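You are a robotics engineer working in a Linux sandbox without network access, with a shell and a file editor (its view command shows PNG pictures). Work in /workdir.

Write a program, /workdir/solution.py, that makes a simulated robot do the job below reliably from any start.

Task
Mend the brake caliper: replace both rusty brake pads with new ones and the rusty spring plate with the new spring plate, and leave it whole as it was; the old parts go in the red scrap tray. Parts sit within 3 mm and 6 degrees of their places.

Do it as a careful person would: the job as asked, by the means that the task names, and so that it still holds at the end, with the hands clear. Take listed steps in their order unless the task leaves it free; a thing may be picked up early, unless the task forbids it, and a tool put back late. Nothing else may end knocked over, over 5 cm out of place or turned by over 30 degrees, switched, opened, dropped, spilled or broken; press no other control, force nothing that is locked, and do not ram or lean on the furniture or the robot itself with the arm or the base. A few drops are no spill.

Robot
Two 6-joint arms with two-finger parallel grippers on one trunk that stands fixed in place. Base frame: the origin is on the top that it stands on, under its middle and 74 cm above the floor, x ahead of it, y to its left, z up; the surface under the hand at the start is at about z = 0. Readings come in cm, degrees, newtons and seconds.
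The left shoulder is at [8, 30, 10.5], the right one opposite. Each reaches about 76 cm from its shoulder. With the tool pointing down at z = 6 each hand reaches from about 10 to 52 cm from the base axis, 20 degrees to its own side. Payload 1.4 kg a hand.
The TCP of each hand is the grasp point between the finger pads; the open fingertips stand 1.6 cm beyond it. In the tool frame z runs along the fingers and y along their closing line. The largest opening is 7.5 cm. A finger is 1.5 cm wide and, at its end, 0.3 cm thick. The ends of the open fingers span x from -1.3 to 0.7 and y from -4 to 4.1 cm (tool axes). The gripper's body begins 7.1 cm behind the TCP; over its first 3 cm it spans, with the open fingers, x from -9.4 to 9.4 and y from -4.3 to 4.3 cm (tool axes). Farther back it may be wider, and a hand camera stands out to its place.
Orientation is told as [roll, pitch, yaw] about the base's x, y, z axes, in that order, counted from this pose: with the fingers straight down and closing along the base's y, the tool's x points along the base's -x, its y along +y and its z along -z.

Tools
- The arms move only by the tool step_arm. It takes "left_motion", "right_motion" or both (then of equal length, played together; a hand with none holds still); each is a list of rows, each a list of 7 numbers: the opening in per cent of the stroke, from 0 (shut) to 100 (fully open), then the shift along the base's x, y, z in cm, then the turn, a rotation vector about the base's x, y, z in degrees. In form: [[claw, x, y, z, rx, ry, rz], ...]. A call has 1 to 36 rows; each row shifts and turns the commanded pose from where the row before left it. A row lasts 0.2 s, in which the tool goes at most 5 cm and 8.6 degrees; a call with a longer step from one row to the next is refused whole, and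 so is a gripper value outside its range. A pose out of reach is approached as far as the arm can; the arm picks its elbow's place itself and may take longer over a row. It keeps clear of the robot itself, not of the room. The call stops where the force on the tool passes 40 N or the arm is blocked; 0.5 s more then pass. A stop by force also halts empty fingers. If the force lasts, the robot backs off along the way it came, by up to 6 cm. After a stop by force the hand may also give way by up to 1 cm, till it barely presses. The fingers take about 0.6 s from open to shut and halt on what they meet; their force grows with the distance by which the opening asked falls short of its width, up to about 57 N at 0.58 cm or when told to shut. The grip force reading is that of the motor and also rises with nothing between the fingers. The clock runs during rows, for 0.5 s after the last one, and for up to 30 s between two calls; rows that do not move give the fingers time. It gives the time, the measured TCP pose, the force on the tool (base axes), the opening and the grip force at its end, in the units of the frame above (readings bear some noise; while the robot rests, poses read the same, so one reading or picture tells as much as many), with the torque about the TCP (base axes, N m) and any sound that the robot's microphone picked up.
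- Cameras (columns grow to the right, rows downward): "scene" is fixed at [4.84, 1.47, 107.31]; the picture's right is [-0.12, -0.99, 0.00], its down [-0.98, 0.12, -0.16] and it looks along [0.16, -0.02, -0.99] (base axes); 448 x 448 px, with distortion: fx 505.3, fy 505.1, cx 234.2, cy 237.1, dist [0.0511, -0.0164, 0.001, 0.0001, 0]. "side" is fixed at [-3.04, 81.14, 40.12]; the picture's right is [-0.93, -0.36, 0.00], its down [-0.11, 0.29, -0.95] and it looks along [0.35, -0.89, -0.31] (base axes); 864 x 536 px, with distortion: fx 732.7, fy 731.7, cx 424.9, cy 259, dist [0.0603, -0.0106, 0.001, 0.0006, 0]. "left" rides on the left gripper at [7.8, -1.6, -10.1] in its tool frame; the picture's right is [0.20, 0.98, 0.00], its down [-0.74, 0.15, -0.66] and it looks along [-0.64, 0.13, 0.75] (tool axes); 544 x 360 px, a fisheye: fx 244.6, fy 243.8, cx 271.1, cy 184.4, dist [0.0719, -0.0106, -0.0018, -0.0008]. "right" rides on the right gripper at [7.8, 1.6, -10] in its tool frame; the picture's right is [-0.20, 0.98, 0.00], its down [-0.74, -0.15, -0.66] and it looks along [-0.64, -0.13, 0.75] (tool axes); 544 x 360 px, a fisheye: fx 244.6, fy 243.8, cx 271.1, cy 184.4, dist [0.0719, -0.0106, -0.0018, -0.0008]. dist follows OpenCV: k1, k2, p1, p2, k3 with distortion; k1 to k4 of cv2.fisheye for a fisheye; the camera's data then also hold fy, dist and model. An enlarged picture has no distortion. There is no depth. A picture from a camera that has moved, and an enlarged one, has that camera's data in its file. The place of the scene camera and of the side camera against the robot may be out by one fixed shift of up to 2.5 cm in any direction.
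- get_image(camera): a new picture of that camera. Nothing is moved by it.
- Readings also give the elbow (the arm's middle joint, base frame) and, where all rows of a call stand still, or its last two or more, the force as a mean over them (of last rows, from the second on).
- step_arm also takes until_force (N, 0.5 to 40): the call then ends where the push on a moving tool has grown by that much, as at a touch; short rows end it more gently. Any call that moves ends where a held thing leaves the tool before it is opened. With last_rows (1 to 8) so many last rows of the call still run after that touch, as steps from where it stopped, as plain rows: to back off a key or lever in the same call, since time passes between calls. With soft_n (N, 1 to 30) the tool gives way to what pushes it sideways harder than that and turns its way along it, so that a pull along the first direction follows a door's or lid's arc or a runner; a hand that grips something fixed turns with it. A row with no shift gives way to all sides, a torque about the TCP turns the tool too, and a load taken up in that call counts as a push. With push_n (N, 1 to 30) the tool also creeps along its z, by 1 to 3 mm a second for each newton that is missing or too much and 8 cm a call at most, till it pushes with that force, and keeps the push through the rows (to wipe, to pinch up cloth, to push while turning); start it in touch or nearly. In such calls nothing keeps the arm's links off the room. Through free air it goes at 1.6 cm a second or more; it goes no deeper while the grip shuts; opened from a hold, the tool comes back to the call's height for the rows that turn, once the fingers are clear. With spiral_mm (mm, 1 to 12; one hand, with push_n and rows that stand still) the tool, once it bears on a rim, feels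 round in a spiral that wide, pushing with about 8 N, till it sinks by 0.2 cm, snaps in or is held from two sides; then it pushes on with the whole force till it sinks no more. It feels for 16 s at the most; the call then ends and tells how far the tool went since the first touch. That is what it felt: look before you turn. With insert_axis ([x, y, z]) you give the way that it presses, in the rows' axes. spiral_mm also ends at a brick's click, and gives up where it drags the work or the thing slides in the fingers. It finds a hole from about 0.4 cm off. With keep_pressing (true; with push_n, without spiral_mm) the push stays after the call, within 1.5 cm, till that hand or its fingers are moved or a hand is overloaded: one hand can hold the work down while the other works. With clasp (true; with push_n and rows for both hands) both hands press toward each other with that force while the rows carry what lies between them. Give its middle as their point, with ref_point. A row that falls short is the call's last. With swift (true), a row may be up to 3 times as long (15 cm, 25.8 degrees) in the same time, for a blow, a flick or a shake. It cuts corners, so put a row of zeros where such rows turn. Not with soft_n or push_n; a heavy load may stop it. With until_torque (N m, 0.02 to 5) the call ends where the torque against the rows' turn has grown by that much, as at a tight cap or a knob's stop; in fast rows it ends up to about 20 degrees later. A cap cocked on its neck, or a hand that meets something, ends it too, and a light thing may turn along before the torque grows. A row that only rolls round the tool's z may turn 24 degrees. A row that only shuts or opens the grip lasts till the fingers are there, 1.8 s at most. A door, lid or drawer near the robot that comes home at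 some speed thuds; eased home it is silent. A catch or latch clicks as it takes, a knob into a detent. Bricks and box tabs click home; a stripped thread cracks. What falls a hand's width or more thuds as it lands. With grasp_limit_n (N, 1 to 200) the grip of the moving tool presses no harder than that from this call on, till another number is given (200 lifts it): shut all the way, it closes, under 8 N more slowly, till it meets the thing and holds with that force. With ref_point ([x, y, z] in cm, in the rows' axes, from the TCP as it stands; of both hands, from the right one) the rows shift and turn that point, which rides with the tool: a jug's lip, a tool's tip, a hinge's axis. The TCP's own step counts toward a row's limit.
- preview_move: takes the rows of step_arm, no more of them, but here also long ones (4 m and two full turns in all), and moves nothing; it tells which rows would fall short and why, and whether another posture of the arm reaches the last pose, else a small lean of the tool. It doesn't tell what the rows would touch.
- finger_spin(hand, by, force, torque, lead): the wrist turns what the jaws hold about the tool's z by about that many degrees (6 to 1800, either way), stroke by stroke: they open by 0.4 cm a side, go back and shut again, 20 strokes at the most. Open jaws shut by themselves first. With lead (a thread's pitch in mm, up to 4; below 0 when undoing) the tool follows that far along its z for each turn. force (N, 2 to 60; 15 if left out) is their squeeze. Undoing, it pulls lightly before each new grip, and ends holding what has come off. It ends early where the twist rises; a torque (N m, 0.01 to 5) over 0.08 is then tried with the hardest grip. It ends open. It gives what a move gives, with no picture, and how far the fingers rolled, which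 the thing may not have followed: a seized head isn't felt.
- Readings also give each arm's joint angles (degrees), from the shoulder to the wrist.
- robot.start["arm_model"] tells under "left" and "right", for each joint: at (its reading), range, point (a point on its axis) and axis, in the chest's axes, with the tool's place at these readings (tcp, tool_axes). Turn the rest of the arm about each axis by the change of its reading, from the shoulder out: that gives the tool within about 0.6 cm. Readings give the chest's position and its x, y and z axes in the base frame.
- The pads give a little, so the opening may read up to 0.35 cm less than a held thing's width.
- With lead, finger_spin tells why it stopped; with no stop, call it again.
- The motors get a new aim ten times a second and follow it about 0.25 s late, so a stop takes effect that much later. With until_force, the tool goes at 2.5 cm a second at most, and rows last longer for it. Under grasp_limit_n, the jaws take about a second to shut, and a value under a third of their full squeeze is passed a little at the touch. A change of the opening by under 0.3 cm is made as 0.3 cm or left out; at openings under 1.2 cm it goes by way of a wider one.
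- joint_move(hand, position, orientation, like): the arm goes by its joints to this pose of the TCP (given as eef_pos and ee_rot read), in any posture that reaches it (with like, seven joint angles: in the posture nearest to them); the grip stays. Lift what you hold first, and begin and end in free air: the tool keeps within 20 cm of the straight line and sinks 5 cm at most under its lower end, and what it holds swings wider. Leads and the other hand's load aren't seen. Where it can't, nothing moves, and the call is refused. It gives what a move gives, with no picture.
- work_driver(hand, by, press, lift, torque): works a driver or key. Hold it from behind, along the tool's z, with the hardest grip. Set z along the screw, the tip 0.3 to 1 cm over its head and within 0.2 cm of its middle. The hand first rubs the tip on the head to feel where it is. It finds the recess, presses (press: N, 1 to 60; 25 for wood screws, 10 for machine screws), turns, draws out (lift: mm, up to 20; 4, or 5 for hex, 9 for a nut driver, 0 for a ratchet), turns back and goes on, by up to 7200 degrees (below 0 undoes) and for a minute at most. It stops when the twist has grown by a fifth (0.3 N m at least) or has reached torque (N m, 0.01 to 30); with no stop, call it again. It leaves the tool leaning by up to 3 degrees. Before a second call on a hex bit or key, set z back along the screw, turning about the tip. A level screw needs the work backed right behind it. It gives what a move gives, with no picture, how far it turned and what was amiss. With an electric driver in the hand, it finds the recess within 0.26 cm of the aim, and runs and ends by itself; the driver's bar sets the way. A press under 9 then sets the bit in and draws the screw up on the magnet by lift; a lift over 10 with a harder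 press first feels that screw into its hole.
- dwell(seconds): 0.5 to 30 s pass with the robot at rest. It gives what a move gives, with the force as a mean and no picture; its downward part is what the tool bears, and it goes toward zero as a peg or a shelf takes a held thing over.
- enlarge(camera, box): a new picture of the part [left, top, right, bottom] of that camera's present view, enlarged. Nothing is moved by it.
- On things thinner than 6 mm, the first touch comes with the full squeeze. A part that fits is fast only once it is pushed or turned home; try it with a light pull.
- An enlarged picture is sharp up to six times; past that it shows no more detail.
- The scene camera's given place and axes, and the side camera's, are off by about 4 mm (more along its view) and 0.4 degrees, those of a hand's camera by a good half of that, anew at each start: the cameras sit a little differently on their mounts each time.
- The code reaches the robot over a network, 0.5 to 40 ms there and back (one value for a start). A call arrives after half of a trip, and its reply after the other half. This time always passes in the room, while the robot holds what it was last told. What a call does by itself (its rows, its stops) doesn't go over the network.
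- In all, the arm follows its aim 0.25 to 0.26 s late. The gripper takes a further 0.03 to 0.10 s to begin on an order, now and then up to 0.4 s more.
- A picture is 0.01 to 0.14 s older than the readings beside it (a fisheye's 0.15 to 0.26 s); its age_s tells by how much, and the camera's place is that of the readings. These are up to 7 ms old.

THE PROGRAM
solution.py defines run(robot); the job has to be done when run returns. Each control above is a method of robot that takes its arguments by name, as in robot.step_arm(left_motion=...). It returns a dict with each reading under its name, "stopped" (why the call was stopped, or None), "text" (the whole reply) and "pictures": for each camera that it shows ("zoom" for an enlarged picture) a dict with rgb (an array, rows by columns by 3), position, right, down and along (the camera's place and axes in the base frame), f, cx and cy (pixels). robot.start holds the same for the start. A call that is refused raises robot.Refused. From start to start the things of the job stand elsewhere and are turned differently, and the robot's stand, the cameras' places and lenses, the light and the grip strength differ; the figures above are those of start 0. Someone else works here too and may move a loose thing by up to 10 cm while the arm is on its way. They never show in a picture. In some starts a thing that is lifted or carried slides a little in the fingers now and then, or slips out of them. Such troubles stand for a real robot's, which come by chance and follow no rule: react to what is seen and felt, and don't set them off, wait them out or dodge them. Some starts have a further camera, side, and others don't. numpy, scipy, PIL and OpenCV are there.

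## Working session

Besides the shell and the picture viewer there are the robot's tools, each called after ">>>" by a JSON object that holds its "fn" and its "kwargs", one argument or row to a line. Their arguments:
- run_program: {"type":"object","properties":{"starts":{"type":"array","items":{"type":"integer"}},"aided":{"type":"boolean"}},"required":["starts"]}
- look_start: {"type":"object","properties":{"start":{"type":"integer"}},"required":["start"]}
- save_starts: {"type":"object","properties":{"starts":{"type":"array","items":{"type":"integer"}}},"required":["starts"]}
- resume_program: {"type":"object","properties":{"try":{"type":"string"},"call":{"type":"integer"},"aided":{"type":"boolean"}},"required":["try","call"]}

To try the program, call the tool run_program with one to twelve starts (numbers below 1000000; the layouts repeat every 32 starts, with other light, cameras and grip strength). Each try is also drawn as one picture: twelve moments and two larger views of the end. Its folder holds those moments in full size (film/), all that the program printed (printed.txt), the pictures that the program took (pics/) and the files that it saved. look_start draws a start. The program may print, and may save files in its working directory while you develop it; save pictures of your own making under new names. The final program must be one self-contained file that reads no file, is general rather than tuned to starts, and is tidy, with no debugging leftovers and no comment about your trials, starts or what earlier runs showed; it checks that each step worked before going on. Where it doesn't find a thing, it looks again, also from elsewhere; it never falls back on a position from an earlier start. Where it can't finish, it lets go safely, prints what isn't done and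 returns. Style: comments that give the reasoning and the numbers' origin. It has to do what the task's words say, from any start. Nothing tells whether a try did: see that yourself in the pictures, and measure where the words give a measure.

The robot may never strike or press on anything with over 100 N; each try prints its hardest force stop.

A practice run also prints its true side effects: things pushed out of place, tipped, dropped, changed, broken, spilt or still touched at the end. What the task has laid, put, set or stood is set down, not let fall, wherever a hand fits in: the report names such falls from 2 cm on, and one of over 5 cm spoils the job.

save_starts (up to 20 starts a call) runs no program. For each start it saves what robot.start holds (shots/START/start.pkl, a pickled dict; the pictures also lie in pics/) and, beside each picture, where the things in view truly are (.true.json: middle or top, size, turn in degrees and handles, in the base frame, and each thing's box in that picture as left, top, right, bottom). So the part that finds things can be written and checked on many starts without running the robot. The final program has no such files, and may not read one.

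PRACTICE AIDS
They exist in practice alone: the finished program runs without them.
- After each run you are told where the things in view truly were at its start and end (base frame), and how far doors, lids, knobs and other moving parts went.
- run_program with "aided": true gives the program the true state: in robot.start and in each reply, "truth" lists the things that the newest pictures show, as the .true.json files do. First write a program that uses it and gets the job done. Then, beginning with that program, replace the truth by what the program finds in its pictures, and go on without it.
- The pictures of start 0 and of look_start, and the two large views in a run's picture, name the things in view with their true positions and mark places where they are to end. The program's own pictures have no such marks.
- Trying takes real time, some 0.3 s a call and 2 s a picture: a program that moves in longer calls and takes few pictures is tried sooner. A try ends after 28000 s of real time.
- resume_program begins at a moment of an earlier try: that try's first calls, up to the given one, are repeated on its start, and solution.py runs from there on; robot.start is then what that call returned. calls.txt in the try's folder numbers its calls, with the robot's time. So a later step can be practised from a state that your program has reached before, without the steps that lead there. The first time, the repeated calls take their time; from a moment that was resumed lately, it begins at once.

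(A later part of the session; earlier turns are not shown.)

```bash
cd /workdir && ls runs/039_start273 | head -80; cat dev/dbg.py
```

```text
calls.txt
f001_view.jpg
f001_view.pkl
f002_CALIPER.jpg
f002_CALIPER.pkl
f003_CALIPER.jpg
f003_CALIPER.pkl
f004_CALIPER.jpg
f004_CALIPER.pkl
f005_CALIPER.jpg
f005_CALIPER.pkl
f006_CALIPER.jpg
f006_CALIPER.pkl
f007_CALIPER.jpg
f007_CALIPER.pkl
f008_CALIPER.jpg
f008_CALIPER.pkl
f009_CALIPER.jpg
f009_CALIPER.pkl
f010_CALIPER.jpg
f010_CALIPER.pkl
f011_CALIPER.jpg
f011_CALIPER.pkl
f012_CALIPER.jpg
f012_CALIPER.pkl
f013_CALIPER.jpg
f013_CALIPER.pkl
f014_CALIPER.jpg
f014_CALIPER.pkl
f015_CALIPER.jpg
f015_CALIPER.pkl
f016_view.jpg
f016_view.pkl
f017_TRAY.jpg
f017_TRAY.pkl
f018_HOLDER.jpg
f018_HOLDER.pkl
f019_NEW_SPRING.jpg
f019_NEW_SPRING.pkl
f020_view.jpg
f020_view.pkl
f021_view.jpg
f021_view.pkl
f022_view.jpg
f022_view.pkl
f023_view.jpg
f023_view.pkl
f024_view.jpg
f024_view.pkl
f025_view.jpg
f025_view.pkl
f026_TRAY.jpg
f026_TRAY.pkl
f027_NEW_SPRING.jpg
f027_NEW_SPRING.pkl
f028_view.jpg
f028_view.pkl
f029_NEW_SPRING.jpg
f029_NEW_SPRING.pkl
f030_NEW_SPRING.jpg
f030_NEW_SPRING.pkl
f031_NEW_SPRING.jpg
f031_NEW_SPRING.pkl
f032_view.jpg
f032_view.pkl
f033_NEW_SPRING.jpg
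f033_NEW_SPRING.pkl
f034_NEW_SPRING.jpg
f034_NEW_SPRING.pkl
f035_NEW_SPRING.jpg
f035_NEW_SPRING.pkl
f036_view.jpg
f036_view.pkl
f037_NEW_SPRING.jpg
f037_NEW_SPRING.pkl
f038_NEW_SPRING.jpg
f038_NEW_SPRING.pkl
f039_view.jpg
f039_view.pkl
f040_NEW_SPRING.jpg


# ---- development only: overlays of all fits, and a log
import os, pickle, time, sys, traceback
from PIL import Image
np.set_printoptions(precision=2,suppress=True,linewidth=200)
DBG=dict(n=0,calls=0,job=None,f=None,who=('','',0),pics=True,t0=time.time())
_NAMES={id(globals()[n]):n for n in 'CALIPER HOLDER TRAY PIN OLD_PAD NEW_PAD OLD_SPRING NEW_SPRING PALM'.split()}
_NAMES.update({id(FINGERS[0]):'FINGERS[0]',id(FINGERS[1]):'FINGERS[1]'})
def tilt_of(T): return np.degrees(np.arccos(np.clip(T[2, 2], -1, 1)))
def log(*a):
    with open('log.txt','a') as f: print(*a,file=f)
def overlay(pic,shape,T,others=(),name='',img=None,col=(0,255,0)):
    e=Edges(pic,shape,inv(pic.T)@T,[(s,inv(pic.T)@M) for s,M in others],1200)
    im=pic.rgb.copy() if img is None else img
    for u in e.uv: im[int(round(u[1])),int(round(u[0]))]=col
    return im
def packpic(pic):
    p=dict(pic.__dict__); p['_features']={}; p['rgb']=cv2.imencode('.jpg',pic.rgb,[1,97])[1]; return p
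def savefit(pic,shape,f,others,guess=None,tag='f',name=None,**kw):
    DBG['n']+=1; name=name or _NAMES.get(id(shape),"x"); n=f'{tag}{DBG["n"]:03d}_{name}'
    im=overlay(pic,shape,f.T,others) if f else pic.rgb.copy()
    if f: cv2.putText(im,f'{n} {f.score:.2f} {f.count}',(4,14),0,.5,(255,0,255),1)
    Image.fromarray(im).save(n+'.jpg',quality=85)
    pickle.dump(dict(pic=packpic(pic),shape=name,T=f and f.T,guess=guess,others=[(_NAMES.get(id(s)),M) for s,M in others],**kw),open(n+'.pkl','wb'))
    return n
_fit=Eyes.fit
def fit(self,pic,thing,slack,prior,guess=None):
    f=_fit(self,pic,thing,slack,prior,guess); g=thing.T if guess is None else guess
    if pic is DBG.get('lastfit') and f.score<=DBG['best']+.005: return f
    DBG['lastfit'],DBG['best']=pic,f.score
    n=savefit(pic,thing.shape,f,self.around(thing),g,slack=slack,prior=prior,tool=self.arm.T,width=self.arm.width)
    log(' ',n,sys._getframe(1).f_code.co_name,'%.2f'%f.score,f.count,gap(np.eye(4),inv(g)@f.T)); return f
Eyes.fit=fit
_sweep=sweep
def sweep(pic,shape,rests,turns,spot,others,slack,prior):
    t=time.time(); f=_sweep(pic,shape,rests,turns,spot,others,slack,prior); L=sys._getframe(1).f_locals
    if 'thing' not in L: return f
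    n=savefit(pic,shape,f,others,tag='f',name=_NAMES[id(L['thing'].shape)],spot=spot,slack=slack,prior=prior)
    log(' ',n,'SWEEP',getattr(L['camera'],'name','hand'),np.array(spot),*(('%.2f'%f.score,f.count,f.T[:3,3],'yaw %.0f tilt %.0f'%(yaw_of(f.T),tilt_of(f.T))) if f else ()),'%.1fs'%(time.time()-t)); return f
_TopView=TopView.__init__
def _tv(self,pic,height,known):
    _TopView(self,pic,height,known)
    if pic is not DBG.get('last'):
        DBG['last']=pic; n=savefit(pic,None,None,known,name='view'); log(' ',n)
TopView.__init__=_tv
_bn=TopView.bareness
def _bareness(self,size):
    r=_bn(self,size); L=sys._getframe(1).f_locals
    if 'fit' in L: log('     bareness %.2f'%r[cell_of(L['thing'].middle())])
    return r
TopView.bareness=_bareness
_take=Arm.take
def take(self,reply):
    _take(self,reply)
    if reply is self.robot.start: return
    for l in reply.get('text','').split('\n'):
        k=l.split(':')[0]
        if not (k.startswith(('left_','right_','left joints','right joints','clock','chest','picture')) or not l.strip()) and 'camera' not in l: log('   >>',l[:260])
Arm.take=take
_play=Arm.play
def play(self,path,rest=0,effort=np.zeros(6)):
    k=1+(sys._getframe(1).f_code.co_name=='sail'); who,who2,F=sys._getframe(k).f_code.co_name,sys._getframe(k+1).f_code.co_name,sys._getframe(k).f_locals.get('force')
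    try: _play(self,path,rest,effort)
    finally:
        j=DBG['job']
        if j is not None and self is j.arm and j.caliper.T is not None:
            C=j.caliper.T; R=C[:3,:3]; d=gap(self.real.forward(path[-1]),self.T); ex=''
            if who=='bear': ex='F %.1f'%norm(F)
            p=apply(inv(C),(self.T@j.plan.grip if j.plan.held else self.T)[:3,3])
            log('   ',who2[:9].ljust(9),who[:6].ljust(6),'H' if j.plan.held else 'T',p,'e',d[:3]@R,np.round(d[3:]@R,1),'f',np.round(self.force@R),'w',self.width,ex,'#%d'%DBG['calls'])
Arm.play=play
_learn=Arm.learn
def learn(self,pic,fit):
    ok=_learn(self,pic,fit)
    if not ok: log('  REJECTED')
    return ok
Arm.learn=learn
def _trouble(self,*a):
    Exception.__init__(self,*a); m='TROUBLE %s @%s #%d'%(a[0],','.join(x.name for x in traceback.extract_stack()[-5:-1]),DBG['calls']); log(m)
Trouble.__init__=_trouble
def _wrap(name):
    f=getattr(Job,name)
    def g(self,*a,**k):
        if name=='calibrate': DBG['job']=self
        log('=====',name,*[getattr(x,'name','') for x in a],'#%d'%DBG['calls'],'%.0fs'%(time.time()-DBG['t0']))
        r=f(self,*a,**k)
        if name in('seek','calibrate','relocate'): log('  ->',[(t.name,t.T[:3,3].round(1).tolist(),round(yaw_of(t.T))) for t in (a or [self.caliper]) if t.T is not None],[s.shift[:3,3].round(1).tolist() for s in self.stands])
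        return r
    setattr(Job,name,g)
for _n in 'calibrate seek remove_pin scrap fit_pad fit_spring fit_pin withdraw relocate lay_down pick stand_back'.split(): _wrap(_n)
class _Counted:
    def __init__(s,r): s.r=r; s.start=r.start; s.Refused=r.Refused
    def __getattr__(s,n):
        f=getattr(s.r,n)
        def g(**k):
            DBG['calls']+=1; r=f(**k)
            if r.get('truth'): DBG['truth']=r['truth']
            return r
        return g
_run=run
def run(robot): DBG['t0']=time.time(); _run(_Counted(robot))
_persist=Job.persist
def persist(self,step,part,*a):
    try: dump_state(self,'state_%03d.pkl'%DBG['calls'])
    except Exception as e: log('no state',repr(e))
    return _persist(self,step,part,*a)
Job.persist=persist

_sh=Eyes.sight_held
def sight_held(self):
    g=self.plan.grip@np.eye(4); _sh(self); P=move(z=1.)
    log('  grip change',gap(np.eye(4),inv(P)@self.plan.grip@inv(g)@P) if not np.allclose(g,self.plan.grip) else 'NOT SEEN')
Eyes.sight_held=sight_held
def truth_of(part):
    t=DBG.get('truth') or []; t=t['things'] if isinstance(t,dict) else t
    n={'pin':'pad pin','rusty pad':'rusty brake pad','new pad':'new blue brake pad'}.get(part.name,part.name)
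    return [(x['centre'],x.get('yaw'),x.get('tilt')) for x in t if x['name']==n and 'centre' in x]
_looks=Eyes.looks
def looks(self,part,spot,close):
    t=time.time(); L=_looks(self,part,spot,close); DBG['n']+=1; n='L%03d_%s'%(DBG['n'],_NAMES[id(part.shape)]); DBG['L']=n,L; DBG['ag']=[]
    pickle.dump(dict(pics=[(packpic(l.pic),[(_NAMES.get(id(s)),M) for s,M in l.known]) for l in L],spot=spot,close=close,part=part.name,T=part.T,seat=self.seat(part),truth=truth_of(part)),open(n+'.pkl','wb'))
    if L and not close: Image.fromarray(np.hstack([l.pic.rgb for l in L])).save(n+'.jpg',quality=80)
    log(' ',n,'close' if close else 'wide',spot,len(L),'truth',truth_of(part)); return L
Eyes.looks=looks
_best=Hunt.best
def best(self,spot,likely,perch):
    t=time.time(); s,T2=_best(self,spot,likely,perch); L,shape=self.looks,self.part.shape
    im=np.hstack([overlay(l.pic,shape,T2,l.known) for l in L]); cv2.putText(im,'%s %.2f'%(DBG['L'][0],s),(4,16),0,.6,(255,0,255),1); Image.fromarray(im).save(DBG['L'][0]+'.jpg',quality=85)
    d=unit([spot[:2].tolist()+[2]-l.pic.T[:3,3] if 0 else np.r_[spot[:2],2]-l.pic.T[:3,3] for l in L])
    log('     agree %.2f'%s,apply(T2,shape.middle),'up',T2[2,:3],'apart %.2f'%cdist(d,d).max(),'%.0fs'%(time.time()-t))
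    return s,T2
Hunt.best=best
_hh=Hand.handhold
def handhold(self,part,wanted):
    t=time.time()
    try: T,g=_hh(self,part,wanted)
    except Trouble: dump_state(self,'noroom_%03d.pkl'%DBG['calls']); raise
    G=T@g.T
    log('  hold','wanted' if any(g is w for w in wanted) else 'makeshift',g.thickness,'tip',apply(g.T,(0,0,TIP)),'dir',g.T[:3,2],'world dir',G[:3,2],'x',G[:3,0],'%.0fs'%(time.time()-t)); return T,g
Hand.handhold=handhold
```

View /workdir/runs/039_start273/f027_NEW_SPRING.jpg

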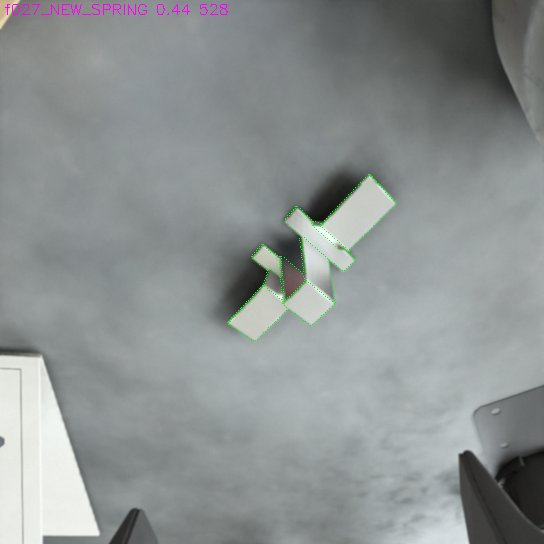

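```bash
cd /workdir && timeout 500 python3 dev/mock.py 17 5 2>&1 | tail -8
```

```text
17 6s 254 1086 ['pin[33, -43]', 'pin[23, -54]', '[-8, -6]', '[10, 5]', '[10, -6]', 'begin near leaflet -1.5']
5 7s 254 1186 ['pin[33, 43]', 'pin[23, 54]', '[-8, -6]', '[9, 6]', '[9, -6]']
```

>>> {"fn": "run_program", "kwargs": {
  "starts": [305,288,289,291,294,296,299,301,307,311,315,319]
}}

```text
start 305: the program ran to its end; ended at 567 s after 462 calls; force stops 0; side effects: none; picture: runs/040_start305/film.png
truly, at the start (base frame, cm): new blue brake pad middle [17.2, -16.5, 4.8], turned -77.0 degrees; new blue brake pad middle [15.9, -11.0, 4.8], turned 103.0 degrees; new spring plate middle [14.8, 5.1, 1.7], turned -68.0 degrees; pad pin middle [36.5, -25.6, 8.4], turned -45.0 degrees; pad pin middle [41.8, -20.2, 8.4], turned -45.0 degrees; rusty brake pad middle [39.8, -23.6, 7.2], turned -45.0 degrees; rusty brake pad middle [37.2, -21.0, 7.2], turned 135.0 degrees; rusty spring plate middle [38.5, -22.3, 8.9], turned -45.0 degrees; red scrap tray inside top [63.3, -42.1, 0.4], turned -45.0 degrees; pad paste tub middle [33.2, 31.8, 2.8], turned -57.0 degrees; caliper cleaner aerosol middle [24.7, 41.7, 10.0], turned -37.0 degrees; leaflet middle [52.9, 0.5, 13.3], turned -32.0 degrees; red scrap tray middle [63.3, -42.1, 1.8], turned -45.0 degrees; pad holder middle [16.6, -13.8, 1.2], turned -77.0 degrees; sleeve case middle [74.6, 46.5, 16.8], turned 140.0 degrees; sleeve case lid middle [73.6, 45.4, 22.3], turned to -0.0 degrees (shut 0.0, open 105.0)
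truly, at the end (base frame, cm): new blue brake pad middle [39.8, -23.5, 7.2], turned -45.0 degrees; new blue brake pad middle [37.2, -21.1, 7.2], turned 135.0 degrees; new spring plate middle [38.6, -22.2, 8.9], turned 135.0 degrees; pad pin middle [36.5, -25.6, 8.4], turned 44.0 degrees; pad pin middle [41.8, -20.2, 8.4], turned -135.0 degrees; rusty brake pad middle [70.8, -42.4, 1.2], turned -49.0 degrees; rusty brake pad middle [63.5, -50.5, 1.2], turned 131.0 degrees; rusty spring plate middle [54.1, -40.6, 2.1], turned -45.0 degrees; red scrap tray inside top [63.3, -42.1, 0.4], turned -45.0 degrees; caliper cleaner aerosol middle [24.7, 41.7, 10.0], turned -37.0 degrees; pad paste tub middle [33.2, 31.8, 2.8], turned -57.0 degrees; pad holder middle [16.6, -13.7, 1.2], turned -77.0 degrees
truly, parts that move: sleeve case lid turns from 0 (shut) to 105 (open) degrees: -0 at the start, -0 to -0 on the way, -0 at the end
The caliper is mended, and the old parts are in the tray.

start 288: the program ran to its end; ended at 551 s after 456 calls; force stops 0; side effects: none; picture: runs/040_start288/film.png
truly, at the start (base frame, cm): new blue brake pad middle [41.1, 23.5, 4.8], turned -94.0 degrees; new blue brake pad middle [41.5, 29.1, 4.8], turned 86.0 degrees; new spring plate middle [16.6, 20.4, 1.7], turned 178.0 degrees; pad pin middle [27.7, 6.1, 8.4], turned -90.0 degrees; pad pin middle [35.3, 6.1, 8.4], turned -90.0 degrees; rusty brake pad middle [31.5, 5.2, 7.2], turned -90.0 degrees; rusty brake pad middle [31.5, 8.8, 7.2], turned 90.0 degrees; rusty spring plate middle [31.5, 7.0, 8.9], turned -90.0 degrees; red scrap tray inside top [35.0, -24.5, 0.4], turned -90.0 degrees; pad holder middle [41.3, 26.3, 1.2], turned -94.0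 degrees; red scrap tray middle [35.0, -24.5, 1.8], turned -90.0 degrees; leaflet middle [62.5, 17.0, 13.3], turned -86.0 degrees; caliper brush middle [62.9, -35.5, 1.9], turned -81.0 degrees; pad paste tub middle [66.0, 49.0, 2.8], turned -102.0 degrees; caliper cleaner aerosol middle [67.0, 62.0, 10.0], turned -82.0 degrees
truly, at the end (base frame, cm): new blue brake pad middle [31.6, 5.2, 7.2], turned -90.0 degrees; new blue brake pad middle [31.5, 8.8, 7.2], turned 90.0 degrees; new spring plate middle [31.4, 7.0, 8.9], turned 91.0 degrees; pad pin middle [27.7, 6.1, 8.4], turned 0.0 degrees; pad pin middle [35.3, 6.1, 8.4], turned -6.0 degrees; rusty brake pad middle [40.6, -30.1, 1.2], turned -90.0 degrees; rusty brake pad middle [29.8, -30.6, 1.2], turned 90.0 degrees; rusty spring plate middle [29.3, -16.8, 2.1], turned -99.0 degrees; red scrap tray inside top [35.0, -24.5, 0.4], turned -90.0 degrees; red scrap tray middle [35.0, -24.5, 1.8], turned -90.0 degrees; pad holder middle [41.3, 26.3, 1.2], turned -94.0 degrees
The caliper is mended, and the old parts are in the tray.

start 289: the program ran to its end; ended at 575 s after 462 calls; force stops 0; side effects: none; picture: runs/040_start289/film.png
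truly, at the start (base frame, cm): new blue brake pad middle [30.3, 31.2, 4.8], turned -59.0 degrees; new blue brake pad middle [27.5, 36.0, 4.8], turned 121.0 degrees; new spring plate middle [26.6, 52.0, 1.7], turned -5.0 degrees; pad pin middle [27.7, 6.1, 8.4], turned -90.0 degrees; pad pin middle [35.3, 6.1, 8.4], turned -90.0 degrees; rusty brake pad middle [31.5, 5.2, 7.2], turned -90.0 degrees; rusty brake pad middle [31.5, 8.8, 7.2], turned 90.0 degrees; rusty spring plate middle [31.5, 7.0, 8.9], turned -90.0 degrees; red scrap tray inside top [35.0, -24.5, 0.4], turned -90.0 degrees; red scrap tray middle [35.0, -24.5, 1.8], turned -90.0 degrees; pad holder middle [28.9, 33.6, 1.2], turned -59.0 degrees; leaflet middle [55.3, 16.3, 13.3], turned -77.0 degrees; caliper brush middle [62.9, -35.5, 1.9], turned -81.0 degrees; pad paste tub middle [66.0, 49.0, 2.8], turned -102.0 degrees; caliper cleaner aerosol middle [67.0, 62.0, 10.0], turned -82.0 degrees
truly, at the end (base frame, cm): new blue brake pad middle [31.5, 5.2, 7.2], turned -90.0 degrees; new blue brake pad middle [31.5, 8.8, 7.2], turned 90.0 degrees; new spring plate middle [31.6, 7.0, 8.9], turned -90.0 degrees; pad pin middle [27.7, 6.1, 8.4], turned -2.0 degrees; pad pin middle [35.3, 6.1, 8.4], turned 0.0 degrees; rusty brake pad middle [40.3, -30.1, 1.2], turned -90.0 degrees; rusty brake pad middle [30.0, -30.2, 1.2], turned 89.0 degrees; rusty spring plate middle [29.6, -17.2, 2.1], turned -84.0 degrees; red scrap tray inside top [35.0, -24.5, 0.4], turned -90.0 degrees; pad holder middle [28.9, 33.6, 1.2], turned -59.0 degrees; red scrap tray middle [35.0, -24.5, 1.8], turned -90.0 degrees
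The caliper is mended, and the old parts are in the tray.

start 291: the program ran to its end; ended at 670 s after 543 calls; force stops 0; side effects: none; picture: runs/040_start291/film.png
truly, at the start (base frame, cm): new blue brake pad middle [19.8, -22.5, 4.8], turned -84.0 degrees; new blue brake pad middle [19.3, -16.9, 4.8], turned 96.0 degrees; new spring plate middle [17.9, 0.6, 1.7], turned 151.0 degrees; pad pin middle [36.5, -25.6, 8.4], turned -45.0 degrees; pad pin middle [41.8, -20.2, 8.4], turned -45.0 degrees; rusty brake pad middle [39.8, -23.6, 7.2], turned -45.0 degrees; rusty brake pad middle [37.2, -21.0, 7.2], turned 135.0 degrees; rusty spring plate middle [38.5, -22.3, 8.9], turned -45.0 degrees; red scrap tray inside top [63.3, -42.1, 0.4], turned -45.0 degrees; pad paste tub middle [33.2, 31.8, 2.8], turned -57.0 degrees; caliper cleaner aerosol middle [24.7, 41.7, 10.0], turned -37.0 degrees; pad holder middle [19.6, -19.7, 1.2], turned -84.0 degrees; red scrap tray middle [63.3, -42.1, 1.8], turned -45.0 degrees; leaflet middle [59.7, -0.8, 13.3], turned -48.0 degrees
truly, at the end (base frame, cm): new blue brake pad middle [39.7, -23.6, 7.2], turned -45.0 degrees; new blue brake pad middle [37.2, -21.1, 7.2], turned 135.0 degrees; new spring plate middle [38.6, -22.2, 8.9], turned -45.0 degrees; pad pin middle [36.5, -25.6, 8.4], turned 43.0 degrees; pad pin middle [41.8, -20.2, 8.4], turned -135.0 degrees; rusty brake pad middle [70.9, -42.4, 1.2], turned -50.0 degrees; rusty brake pad middle [63.2, -50.5, 1.2], turned 130.0 degrees; rusty spring plate middle [54.3, -40.9, 2.1], turned -47.0 degrees; red scrap tray inside top [63.3, -42.1, 0.4], turned -45.0 degrees; caliper cleaner aerosol middle [24.7, 41.7, 10.0],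 turned -37.0 degrees; pad paste tub middle [33.2, 31.8, 2.8], turned -57.0 degrees; pad holder middle [20.3, -18.3, 1.2], turned -85.0 degrees
The caliper is mended, and the old parts are in the tray.

start 294: the program ran to its end; ended at 646 s after 500 calls; force stops 0; side effects: none; picture: runs/040_start294/film.png
truly, at the start (base frame, cm): new blue brake pad middle [36.5, 27.3, 4.8], turned -78.0 degrees; new blue brake pad middle [35.3, 32.8, 4.8], turned 102.0 degrees; new spring plate middle [47.0, 18.8, 1.7], turned -174.0 degrees; pad pin middle [27.7, 6.1, 8.4], turned -90.0 degrees; pad pin middle [35.3, 6.1, 8.4], turned -90.0 degrees; rusty brake pad middle [31.5, 5.2, 7.2], turned -90.0 degrees; rusty brake pad middle [31.5, 8.8, 7.2], turned 90.0 degrees; rusty spring plate middle [31.5, 7.0, 8.9], turned -90.0 degrees; red scrap tray inside top [35.0, -24.5, 0.4], turned -90.0 degrees; pad holder middle [35.9, 30.0, 1.2], turned -78.0 degrees; red scrap tray middle [35.0, -24.5, 1.8], turned -90.0 degrees; caliper brush middle [62.9, -35.5, 1.9], turned -81.0 degrees; leaflet middle [62.4, 12.4, 13.3], turned -89.0 degrees; pad paste tub middle [66.0, 49.0, 2.8], turned -102.0 degrees; caliper cleaner aerosol middle [67.0, 62.0, 10.0], turned -82.0 degrees
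truly, at the end (base frame, cm): new blue brake pad middle [31.5, 5.3, 7.2], turned -90.0 degrees; new blue brake pad middle [31.5, 8.8, 7.2], turned 90.0 degrees; new spring plate middle [31.4, 7.1, 8.9], turned 90.0 degrees; pad pin middle [27.7, 6.1, 8.4], turned -1.0 degrees; pad pin middle [35.3, 6.1, 8.4], turned -180.0 degrees; rusty brake pad middle [40.4, -30.2, 1.2], turned -91.0 degrees; rusty brake pad middle [29.8, -30.5, 1.2], turned 89.0 degrees; rusty spring plate middle [29.6, -17.4, 2.1], turned -92.0 degrees; red scrap tray inside top [35.0, -24.5, 0.4], turned -90.0 degrees; pad holder middle [35.9, 30.0, 1.2], turned -78.0 degrees; red scrap tray middle [35.0, -24.5, 1.8], turned -90.0 degrees
The caliper is mended, and the old parts are in the tray.

start 296: the program ran to its end; ended at 818 s after 502 calls; force stops 0; side effects: none; picture: runs/040_start296/film.png
truly, at the start (base frame, cm): new blue brake pad middle [19.8, -8.5, 4.8], turned -58.0 degrees; new blue brake pad middle [16.8, -3.7, 4.8], turned 122.0 degrees; new spring plate middle [11.0, 10.8, 1.7], turned 75.0 degrees; pad pin middle [36.5, -25.6, 8.4], turned -45.0 degrees; pad pin middle [41.8, -20.2, 8.4], turned -45.0 degrees; rusty brake pad middle [39.8, -23.6, 7.2], turned -45.0 degrees; rusty brake pad middle [37.2, -21.0, 7.2], turned 135.0 degrees; rusty spring plate middle [38.5, -22.3, 8.9], turned -45.0 degrees; red scrap tray inside top [63.3, -42.1, 0.4], turned -45.0 degrees; pad paste tub middle [33.2, 31.8, 2.8], turned -57.0 degrees; caliper cleaner aerosol middle [24.7, 41.7, 10.0], turned -37.0 degrees; red scrap tray middle [63.3, -42.1, 1.8], turned -45.0 degrees; leaflet middle [52.5, 4.2, 13.3], turned -46.0 degrees; pad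 holder middle [18.3, -6.1, 1.2], turned -58.0 degrees
truly, at the end (base frame, cm): new blue brake pad middle [39.8, -23.5, 7.2], turned -45.0 degrees; new blue brake pad middle [37.3, -21.0, 7.2], turned 135.0 degrees; new spring plate middle [38.5, -22.3, 8.9], turned -45.0 degrees; pad pin middle [42.2, -26.8, 6.4], turned 128.0 degrees; pad pin middle [24.9, -47.7, 0.5], turned -126.0 degrees; rusty brake pad middle [70.7, -42.4, 1.2], turned -50.0 degrees; rusty brake pad middle [63.1, -50.5, 1.2], turned 130.0 degrees; rusty spring plate middle [54.3, -40.7, 2.1], turned -47.0 degrees; red scrap tray inside top [63.3, -42.1, 0.4], turned -45.0 degrees; caliper cleaner aerosol middle [24.7, 41.7, 10.0], turned -37.0 degrees; pad paste tub middle [33.2, 31.8, 2.8], turned -57.0 degrees
Gave up: the pin is not where it was.
Not done: put back a pin, put back a pin.

start 299: the program ran to its end; ended at 599 s after 474 calls; force stops 0; side effects: none; picture: runs/040_start299/film.png
truly, at the start (base frame, cm): new blue brake pad middle [31.0, 21.7, 4.8], turned -84.0 degrees; new blue brake pad middle [30.4, 27.3, 4.8], turned 96.0 degrees; new spring plate middle [33.6, 44.8, 1.7], turned -59.0 degrees; pad pin middle [27.7, 6.1, 8.4], turned -90.0 degrees; pad pin middle [35.3, 6.1, 8.4], turned -90.0 degrees; rusty brake pad middle [31.5, 5.2, 7.2], turned -90.0 degrees; rusty brake pad middle [31.5, 8.8, 7.2], turned 90.0 degrees; rusty spring plate middle [31.5, 7.0, 8.9], turned -90.0 degrees; red scrap tray inside top [35.0, -24.5, 0.4], turned -90.0 degrees; red scrap tray middle [35.0, -24.5, 1.8], turned -90.0 degrees; pad holder middle [30.7, 24.5, 1.2], turned -84.0 degrees; leaflet middle [57.6, 21.1, 13.3], turned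 -93.0 degrees; caliper brush middle [62.9, -35.5, 1.9], turned -81.0 degrees; caliper cleaner aerosol middle [67.0, 62.0, 10.0], turned -82.0 degrees
truly, at the end (base frame, cm): new blue brake pad middle [31.5, 5.3, 7.2], turned -90.0 degrees; new blue brake pad middle [31.5, 8.8, 7.2], turned 90.0 degrees; new spring plate middle [31.4, 7.0, 8.9], turned -90.0 degrees; pad pin middle [27.7, 6.1, 8.4], turned -172.0 degrees; pad pin middle [35.3, 6.1, 8.4], turned -180.0 degrees; rusty brake pad middle [40.2, -30.3, 1.2], turned 86.0 degrees; rusty brake pad middle [29.8, -30.3, 1.2], turned 88.0 degrees; rusty spring plate middle [29.6, -16.8, 2.1], turned -93.0 degrees; red scrap tray inside top [35.0, -24.5, 0.4], turned -90.0 degrees; pad holder middle [30.7, 24.5, 1.2], turned -84.0 degrees; red scrap tray middle [35.0, -24.5, 1.8], turned -90.0 degrees
The caliper is mended, and the old parts are in the tray.

start 301: the program ran to its end; ended at 553 s after 474 calls; force stops 0; side effects: none; picture: runs/040_start301/film.png
truly, at the start (base frame, cm): new blue brake pad middle [21.5, -16.1, 4.8], turned -43.0 degrees; new blue brake pad middle [17.4, -12.2, 4.8], turned 137.0 degrees; new spring plate middle [34.5, -6.3, 1.7], turned -51.0 degrees; pad pin middle [36.5, -25.6, 8.4], turned -45.0 degrees; pad pin middle [41.8, -20.2, 8.4], turned -45.0 degrees; rusty brake pad middle [39.8, -23.6, 7.2], turned -45.0 degrees; rusty brake pad middle [37.2, -21.0, 7.2], turned 135.0 degrees; rusty spring plate middle [38.5, -22.3, 8.9], turned -45.0 degrees; red scrap tray inside top [63.3, -42.1, 0.4], turned -45.0 degrees; pad paste tub middle [33.2, 31.8, 2.8], turned -57.0 degrees; caliper cleaner aerosol middle [24.7, 41.7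, 10.0], turned -37.0 degrees; pad holder middle [19.5, -14.1, 1.2], turned -43.0 degrees; red scrap tray middle [63.3, -42.1, 1.8], turned -45.0 degrees; leaflet middle [56.6, -0.1, 13.3], turned -43.0 degrees
truly, at the end (base frame, cm): new blue brake pad middle [39.8, -23.5, 7.2], turned -45.0 degrees; new blue brake pad middle [37.2, -21.0, 7.2], turned 135.0 degrees; new spring plate middle [38.6, -22.2, 8.9], turned -46.0 degrees; pad pin middle [36.5, -25.6, 8.4], turned -134.0 degrees; pad pin middle [41.8, -20.2, 8.4], turned -135.0 degrees; rusty brake pad middle [70.7, -42.6, 1.2], turned -49.0 degrees; rusty brake pad middle [63.3, -50.2, 1.2], turned 131.0 degrees; rusty spring plate middle [53.9, -40.9, 2.1], turned -45.0 degrees; red scrap tray inside top [63.3, -42.1, 0.4], turned -45.0 degrees; caliper cleaner aerosol middle [24.7, 41.7, 10.0], turned -37.0 degrees; pad paste tub middle [33.2, 31.8, 2.8], turned -57.0 degrees; pad holder middle [19.5, -14.1, 1.2], turned -43.0 degrees
The caliper is mended, and the old parts are in the tray.

start 307: the program ran to its end; ended at 603 s after 482 calls; force stops 0; side effects: none; picture: runs/040_start307/film.png
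truly, at the start (base frame, cm): new blue brake pad middle [36.2, 27.4, 4.8], turned -101.0 degrees; new blue brake pad middle [37.3, 32.8, 4.8], turned 79.0 degrees; new spring plate middle [23.4, 37.5, 1.7], turned 13.0 degrees; pad pin middle [27.7, 6.1, 8.4], turned -90.0 degrees; pad pin middle [35.3, 6.1, 8.4], turned -90.0 degrees; rusty brake pad middle [31.5, 5.2, 7.2], turned -90.0 degrees; rusty brake pad middle [31.5, 8.8, 7.2], turned 90.0 degrees; rusty spring plate middle [31.5, 7.0, 8.9], turned -90.0 degrees; red scrap tray inside top [35.0, -24.5, 0.4], turned -90.0 degrees; pad holder middle [36.7, 30.1, 1.2], turned -101.0 degrees; red scrap tray middle [35.0, -24.5, 1.8], turned -90.0 degrees; caliper brush middle [62.9, -35.5, 1.9], turned -81.0 degrees; pad paste tub middle [66.0, 49.0, 2.8], turned -102.0 degrees; leaflet middle [61.8, 1.3, 13.3], turned -93.0 degrees; caliper cleaner aerosol middle [67.0, 62.0, 10.0], turned -82.0 degrees
truly, at the end (base frame, cm): new blue brake pad middle [31.5, 5.3, 7.2], turned -90.0 degrees; new blue brake pad middle [31.5, 8.8, 7.2], turned 90.0 degrees; new spring plate middle [31.5, 7.0, 8.9], turned -90.0 degrees; pad pin middle [27.7, 6.1, 8.4], turned 0.0 degrees; pad pin middle [35.3, 6.1, 8.4], turned 0.0 degrees; rusty brake pad middle [40.1, -30.1, 1.2], turned -92.0 degrees; rusty brake pad middle [29.9, -30.4, 1.2], turned 88.0 degrees; rusty spring plate middle [29.3, -16.9, 2.1], turned -96.0 degrees; red scrap tray inside top [35.0, -24.5, 0.4], turned -90.0 degrees; pad holder middle [36.7, 30.1, 1.2], turned -101.0 degrees; red scrap tray middle [35.0, -24.5, 1.8], turned -90.0 degrees
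The caliper is mended, and the old parts are in the tray.

start 311: the program ran to its end; ended at 574 s after 466 calls; force stops 0; side effects: none; picture: runs/040_start311/film.png
truly, at the start (base frame, cm): new blue brake pad middle [27.4, 22.3, 4.8], turned -73.0 degrees; new blue brake pad middle [25.8, 27.7, 4.8], turned 107.0 degrees; new spring plate middle [32.4, 38.5, 1.7], turned 62.0 degrees; pad pin middle [27.7, 6.1, 8.4], turned -90.0 degrees; pad pin middle [35.3, 6.1, 8.4], turned -90.0 degrees; rusty brake pad middle [31.5, 5.2, 7.2], turned -90.0 degrees; rusty brake pad middle [31.5, 8.8, 7.2], turned 90.0 degrees; rusty spring plate middle [31.5, 7.0, 8.9], turned -90.0 degrees; red scrap tray inside top [35.0, -24.5, 0.4], turned -90.0 degrees; red scrap tray middle [35.0, -24.5, 1.8], turned -90.0 degrees; pad holder middle [26.6, 25.0, 1.2], turned -73.0 degrees; leaflet middle [58.4, 19.1, 13.3], turned -104.0 degrees; caliper brush middle [62.9, -35.5, 1.9], turned -81.0 degrees; pad paste tub middle [66.0, 49.0, 2.8], turned -102.0 degrees; caliper cleaner aerosol middle [67.0, 62.0, 10.0], turned -82.0 degrees
truly, at the end (base frame, cm): new blue brake pad middle [31.5, 5.2, 7.2], turned -90.0 degrees; new blue brake pad middle [31.5, 8.8, 7.2], turned 90.0 degrees; new spring plate middle [31.6, 7.0, 8.9], turned -90.0 degrees; pad pin middle [27.7, 6.1, 8.4], turned -179.0 degrees; pad pin middle [35.3, 6.1, 8.4], turned -2.0 degrees; rusty brake pad middle [40.3, -29.9, 1.2], turned -91.0 degrees; rusty brake pad middle [29.9, -30.3, 1.2], turned 89.0 degrees; rusty spring plate middle [29.8, -16.9, 2.1], turned -98.0 degrees; red scrap tray inside top [35.0, -24.5, 0.4], turned -90.0 degrees; pad holder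 middle [26.6, 25.0, 1.2], turned -73.0 degrees; red scrap tray middle [35.0, -24.5, 1.8], turned -90.0 degrees
The caliper is mended, and the old parts are in the tray.

start 315: the program ran to its end; ended at 575 s after 464 calls; force stops 0; side effects: none; picture: runs/040_start315/film.png
truly, at the start (base frame, cm): new blue brake pad middle [31.4, 24.0, 4.8], turned -110.0 degrees; new blue brake pad middle [33.4, 29.2, 4.8], turned 70.0 degrees; new spring plate middle [48.5, 40.4, 1.7], turned -116.0 degrees; pad pin middle [27.7, 6.1, 8.4], turned -90.0 degrees; pad pin middle [35.3, 6.1, 8.4], turned -90.0 degrees; rusty brake pad middle [31.5, 5.2, 7.2], turned -90.0 degrees; rusty brake pad middle [31.5, 8.8, 7.2], turned 90.0 degrees; rusty spring plate middle [31.5, 7.0, 8.9], turned -90.0 degrees; red scrap tray inside top [35.0, -24.5, 0.4], turned -90.0 degrees; red scrap tray middle [35.0, -24.5, 1.8], turned -90.0 degrees; pad holder middle [32.4, 26.6, 1.2], turned -110.0 degrees; caliper brush middle [62.9, -35.5, 1.9], turned -81.0 degrees; leaflet middle [61.0, 8.0, 13.3], turned -88.0 degrees; caliper cleaner aerosol middle [67.0, 62.0, 10.0], turned -82.0 degrees
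truly, at the end (base frame, cm): new blue brake pad middle [31.6, 5.2, 7.2], turned -90.0 degrees; new blue brake pad middle [31.4, 8.8, 7.2], turned 90.0 degrees; new spring plate middle [31.5, 7.1, 8.9], turned 90.0 degrees; pad pin middle [27.7, 6.1, 8.4], turned 0.0 degrees; pad pin middle [35.3, 6.1, 8.4], turned -5.0 degrees; rusty brake pad middle [40.3, -30.0, 1.2], turned -91.0 degrees; rusty brake pad middle [29.9, -30.2, 1.2], turned 89.0 degrees; rusty spring plate middle [29.5, -17.1, 2.1], turned -88.0 degrees; red scrap tray inside top [35.0, -24.5, 0.4], turned -90.0 degrees; pad holder middle [32.4, 26.6, 1.2], turned -110.0 degrees; red scrap tray middle [35.0, -24.5, 1.8], turned -90.0 degrees
The caliper is mended, and the old parts are in the tray.

start 319: the program ran to its end; ended at 553 s after 460 calls; force stops 0; side effects: none; picture: runs/040_start319/film.png
truly, at the start (base frame, cm): new blue brake pad middle [35.1, 20.4, 4.8], turned -89.0 degrees; new blue brake pad middle [35.0, 26.0, 4.8], turned 91.0 degrees; new spring plate middle [17.8, 9.8, 1.7], turned -8.0 degrees; pad pin middle [27.7, 6.1, 8.4], turned -90.0 degrees; pad pin middle [35.3, 6.1, 8.4], turned -90.0 degrees; rusty brake pad middle [31.5, 5.2, 7.2], turned -90.0 degrees; rusty brake pad middle [31.5, 8.8, 7.2], turned 90.0 degrees; rusty spring plate middle [31.5, 7.0, 8.9], turned -90.0 degrees; red scrap tray inside top [35.0, -24.5, 0.4], turned -90.0 degrees; red scrap tray middle [35.0, -24.5, 1.8], turned -90.0 degrees; pad holder middle [35.0, 23.2, 1.2], turned -89.0 degrees; leaflet middle [56.4, 17.1, 13.3], turned -96.0 degrees; caliper brush middle [62.9, -35.5, 1.9], turned -81.0 degrees; caliper cleaner aerosol middle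 [67.0, 62.0, 10.0], turned -82.0 degrees
truly, at the end (base frame, cm): new blue brake pad middle [31.5, 5.2, 7.2], turned -90.0 degrees; new blue brake pad middle [31.5, 8.8, 7.2], turned 90.0 degrees; new spring plate middle [31.6, 7.0, 8.9], turned -90.0 degrees; pad pin middle [27.7, 6.1, 8.4], turned -177.0 degrees; pad pin middle [35.3, 6.1, 8.4], turned -6.0 degrees; rusty brake pad middle [40.2, -29.9, 1.2], turned -91.0 degrees; rusty brake pad middle [30.0, -30.3, 1.2], turned 89.0 degrees; rusty spring plate middle [29.4, -16.9, 2.1], turned -93.0 degrees; red scrap tray inside top [35.0, -24.5, 0.4], turned -90.0 degrees; red scrap tray middle [35.0, -24.5, 1.8], turned -90.0 degrees; pad holder middle [35.0, 23.2, 1.2], turned -89.0 degrees
The caliper is mended, and the old parts are in the tray.
```

```bash
cd /workdir && cp -r src dev/src_040; grep -c TROUBLE runs/040_start*/log.txt; grep -n "=====\|TROUBLE\|agree\|hold \|>>" runs/040_start296/log.txt | sed -n '/fit_pin/,$p' | head -120
```

```text
runs/040_start288/log.txt:0
runs/040_start289/log.txt:0
runs/040_start291/log.txt:2
runs/040_start294/log.txt:2
runs/040_start296/log.txt:14
runs/040_start299/log.txt:0
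runs/040_start301/log.txt:0
runs/040_start305/log.txt:0
runs/040_start307/log.txt:0
runs/040_start311/log.txt:0
runs/040_start315/log.txt:0
runs/040_start319/log.txt:0
344:===== fit_pin pin #369 852s
345:===== pick pin  #369 852s
346:  hold wanted 1.26 tip [ 1.46  0.   -0.5 ] dir [ 0.12  0.   -0.99] world dir [ 0.16 -0.06 -0.99] x [-0.92  0.35 -0.17] 0s
393:   >> right hand out of reach, approached as far as the arm can: row 1 (row 1: joint 4 at its end (1 is at the shoulder); short by 0.4 cm and 1.0 degrees)
394:TROUBLE the move was stopped: a row was out of reach @bear,play,play,send #417
396:===== withdraw #417 908s
399:   >> right hand out of reach, approached as far as the arm can: row 1 (row 1: joint 4 at its end (1 is at the shoulder); short by 1.6 cm and 2.0 degrees)
400:TROUBLE the move was stopped: a row was out of reach @sail,play,play,send #421
402:===== withdraw #421 912s
403:   >> right hand out of reach, approached as far as the arm can: row 1 (row 1: joint 4 at its end (1 is at the shoulder); short by 0.9 cm and 1.0 degrees)
404:TROUBLE the move was stopped: a row was out of reach @lift,play,play,send #422
406:===== relocate pin #422 914s
407:   >> right hand out of reach, approached as far as the arm can: row 2 (row 2: joint 4 at its end (1 is at the shoulder); short by 1.1 cm and 4.0 degrees)
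408:TROUBLE the move was stopped: a row was out of reach @sail,play,play,send #423
410:===== withdraw #423 916s
411:   >> right hand out of reach, approached as far as the arm can: row 1 (row 1: joint 4 at its end (1 is at the shoulder); short by 1.0 cm and 1.0 degrees)
412:TROUBLE the move was stopped: a row was out of reach @lift,play,play,send #424
414:===== relocate pin #424 917s
415:   >> right hand out of reach, approached as far as the arm can: row 1 (row 1: joint 4 at its end (1 is at the shoulder); short by 0.8 cm and 2.0 degrees)
416:TROUBLE the move was stopped: a row was out of reach @sail,play,play,send #425
418:===== withdraw #425 918s
419:   >> right hand out of reach, approached as far as the arm can: row 1 (row 1: joint 4 at its end (1 is at the shoulder); short by 1.0 cm and 0.0 degrees)
420:TROUBLE the move was stopped: a row was out of reach @lift,play,play,send #426
422:===== relocate pin #426 919s
423:   >> right hand out of reach, approached as far as the arm can: row 1 (row 1: joint 4 at its end (1 is at the shoulder); short by 0.8 cm and 2.0 degrees)
424:TROUBLE the move was stopped: a row was out of reach @sail,play,play,send #427
426:===== withdraw #427 921s
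427:   >> right hand out of reach, approached as far as the arm can: row 1 (row 1: joint 4 at its end (1 is at the shoulder); short by 1.0 cm and 1.0 degrees)
428:TROUBLE the move was stopped: a row was out of reach @lift,play,play,send #428
430:===== relocate pin #428 922s
431:   >> right hand out of reach, approached as far as the arm can: row 1 (row 1: joint 4 at its end (1 is at the shoulder); short by 1.4 cm and 5.0 degrees)
432:TROUBLE the move was stopped: a row was out of reach @sail,play,play,send #429
434:===== withdraw #429 923s
435:   >> right hand out of reach, approached as far as the arm can: row 1 (row 1: joint 4 at its end (1 is at the shoulder); short by 1.0 cm and 1.0 degrees)
436:TROUBLE the move was stopped: a row was out of reach @lift,play,play,send #430
438:===== relocate pin #430 924s
439:   >> right hand out of reach, approached as far as the arm can: row 1 (row 1: joint 4 at its end (1 is at the shoulder); short by 1.4 cm and 5.0 degrees)
440:TROUBLE the move was stopped: a row was out of reach @sail,play,play,send #431
442:===== withdraw #431 926s
443:   >> right hand out of reach, approached as far as the arm can: row 1 (row 1: joint 4 at its end (1 is at the shoulder); short by 0.7 cm and 1.0 degrees)
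444:   >> stops so far: 1
445:   >> stopped in row 1 (right hand): the arm was blocked (hand on something outside); the commanded pose is now the measured one
446:TROUBLE the move was stopped: stopped in row 1 (right hand): the arm was blocked (hand on something outside); the commanded pose is now the measured one @lift,play,play,send #432
448:===== relocate pin #432 927s
449:   >> stops so far: 1
451:   >> stops so far: 1
452:   >> stops so far: 1
454:   >> stops so far: 1
455:   >> stops so far: 1
457:   >> stops so far: 1
459:     agree 0.34 [ 39.29 -22.53   7.08] up [ 0.04 -0.43  0.9 ] apart 0.52 16s
460:   >> stops so far: 1
462:   >> stops so far: 1
463:   >> stops so far: 1
465:   >> stops so far: 1
466:   >> stops so far: 1
468:   >> stops so far: 1
473:   >> stops so far: 1
475:   >> stops so far: 1
477:   >> stops so far: 1
479:   >> stops so far: 1
480:   >> stops so far: 1
482:   >> stops so far: 1
484:     agree 0.26 [ 67.01 -29.6    1.57] up [0.01 0.8  0.6 ] apart 1.10 11s
485:   >> stops so far: 1
487:   >> stops so far: 1
489:   >> stops so far: 1
491:   >> stops so far: 1
492:   >> stops so far: 1
494:   >> stops so far: 1
496:     agree 0.23 [ 45.57 -25.17   0.37] up [-0.04  0.79 -0.61] apart 0.64 12s
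497:   >> stops so far: 1
499:   >> stops so far: 1
500:   >> stops so far: 1
502:   >> stops so far: 1
503:   >> stops so far: 1
505:   >> stops so far: 1
507:     agree 0.31 [ 36.19 -20.94   7.09] up [0.05 0.06 1.  ] apart 0.57 17s
508:   >> stops so far: 1
510:   >> stops so far: 1
511:   >> stops so far: 1
513:   >> stops so far: 1
514:   >> stops so far: 1
516:   >> stops so far: 1
518:     agree 0.24 [ 42.15 -21.75   3.71] up [ 0.22 -0.59  0.78] apart 0.57 16s
519:   >> stops so far: 1
521:   >> stops so far: 1
523:   >> stops so far: 1
525:   >> stops so far: 1
526:   >> stops so far: 1
528:   >> stops so far: 1
530:     agree 0.38 [ 27.   -50.36   1.17] up [ 0.2  -0.96 -0.19] apart 1.15 10s
532:===== fit_pin pin #498 1186s
533:===== pick pin  #498 1186s
534:  hold wanted 1.26 tip [ 1.46  0.   -0.5 ] dir [ 0.12  0.   -0.99] world dir [ 0.24 -0.21 -0.95] x [-0.71  0.63 -0.32] 0s
535:   >> stops so far: 1
537:   >> stops so far: 1
539:TROUBLE the pin is not where it was @fit_pin,fetch,g,pick #501
540:===== stand_back #501 1196s
541:===== withdraw #501 1196s
542:   >> stops so far: 1
```

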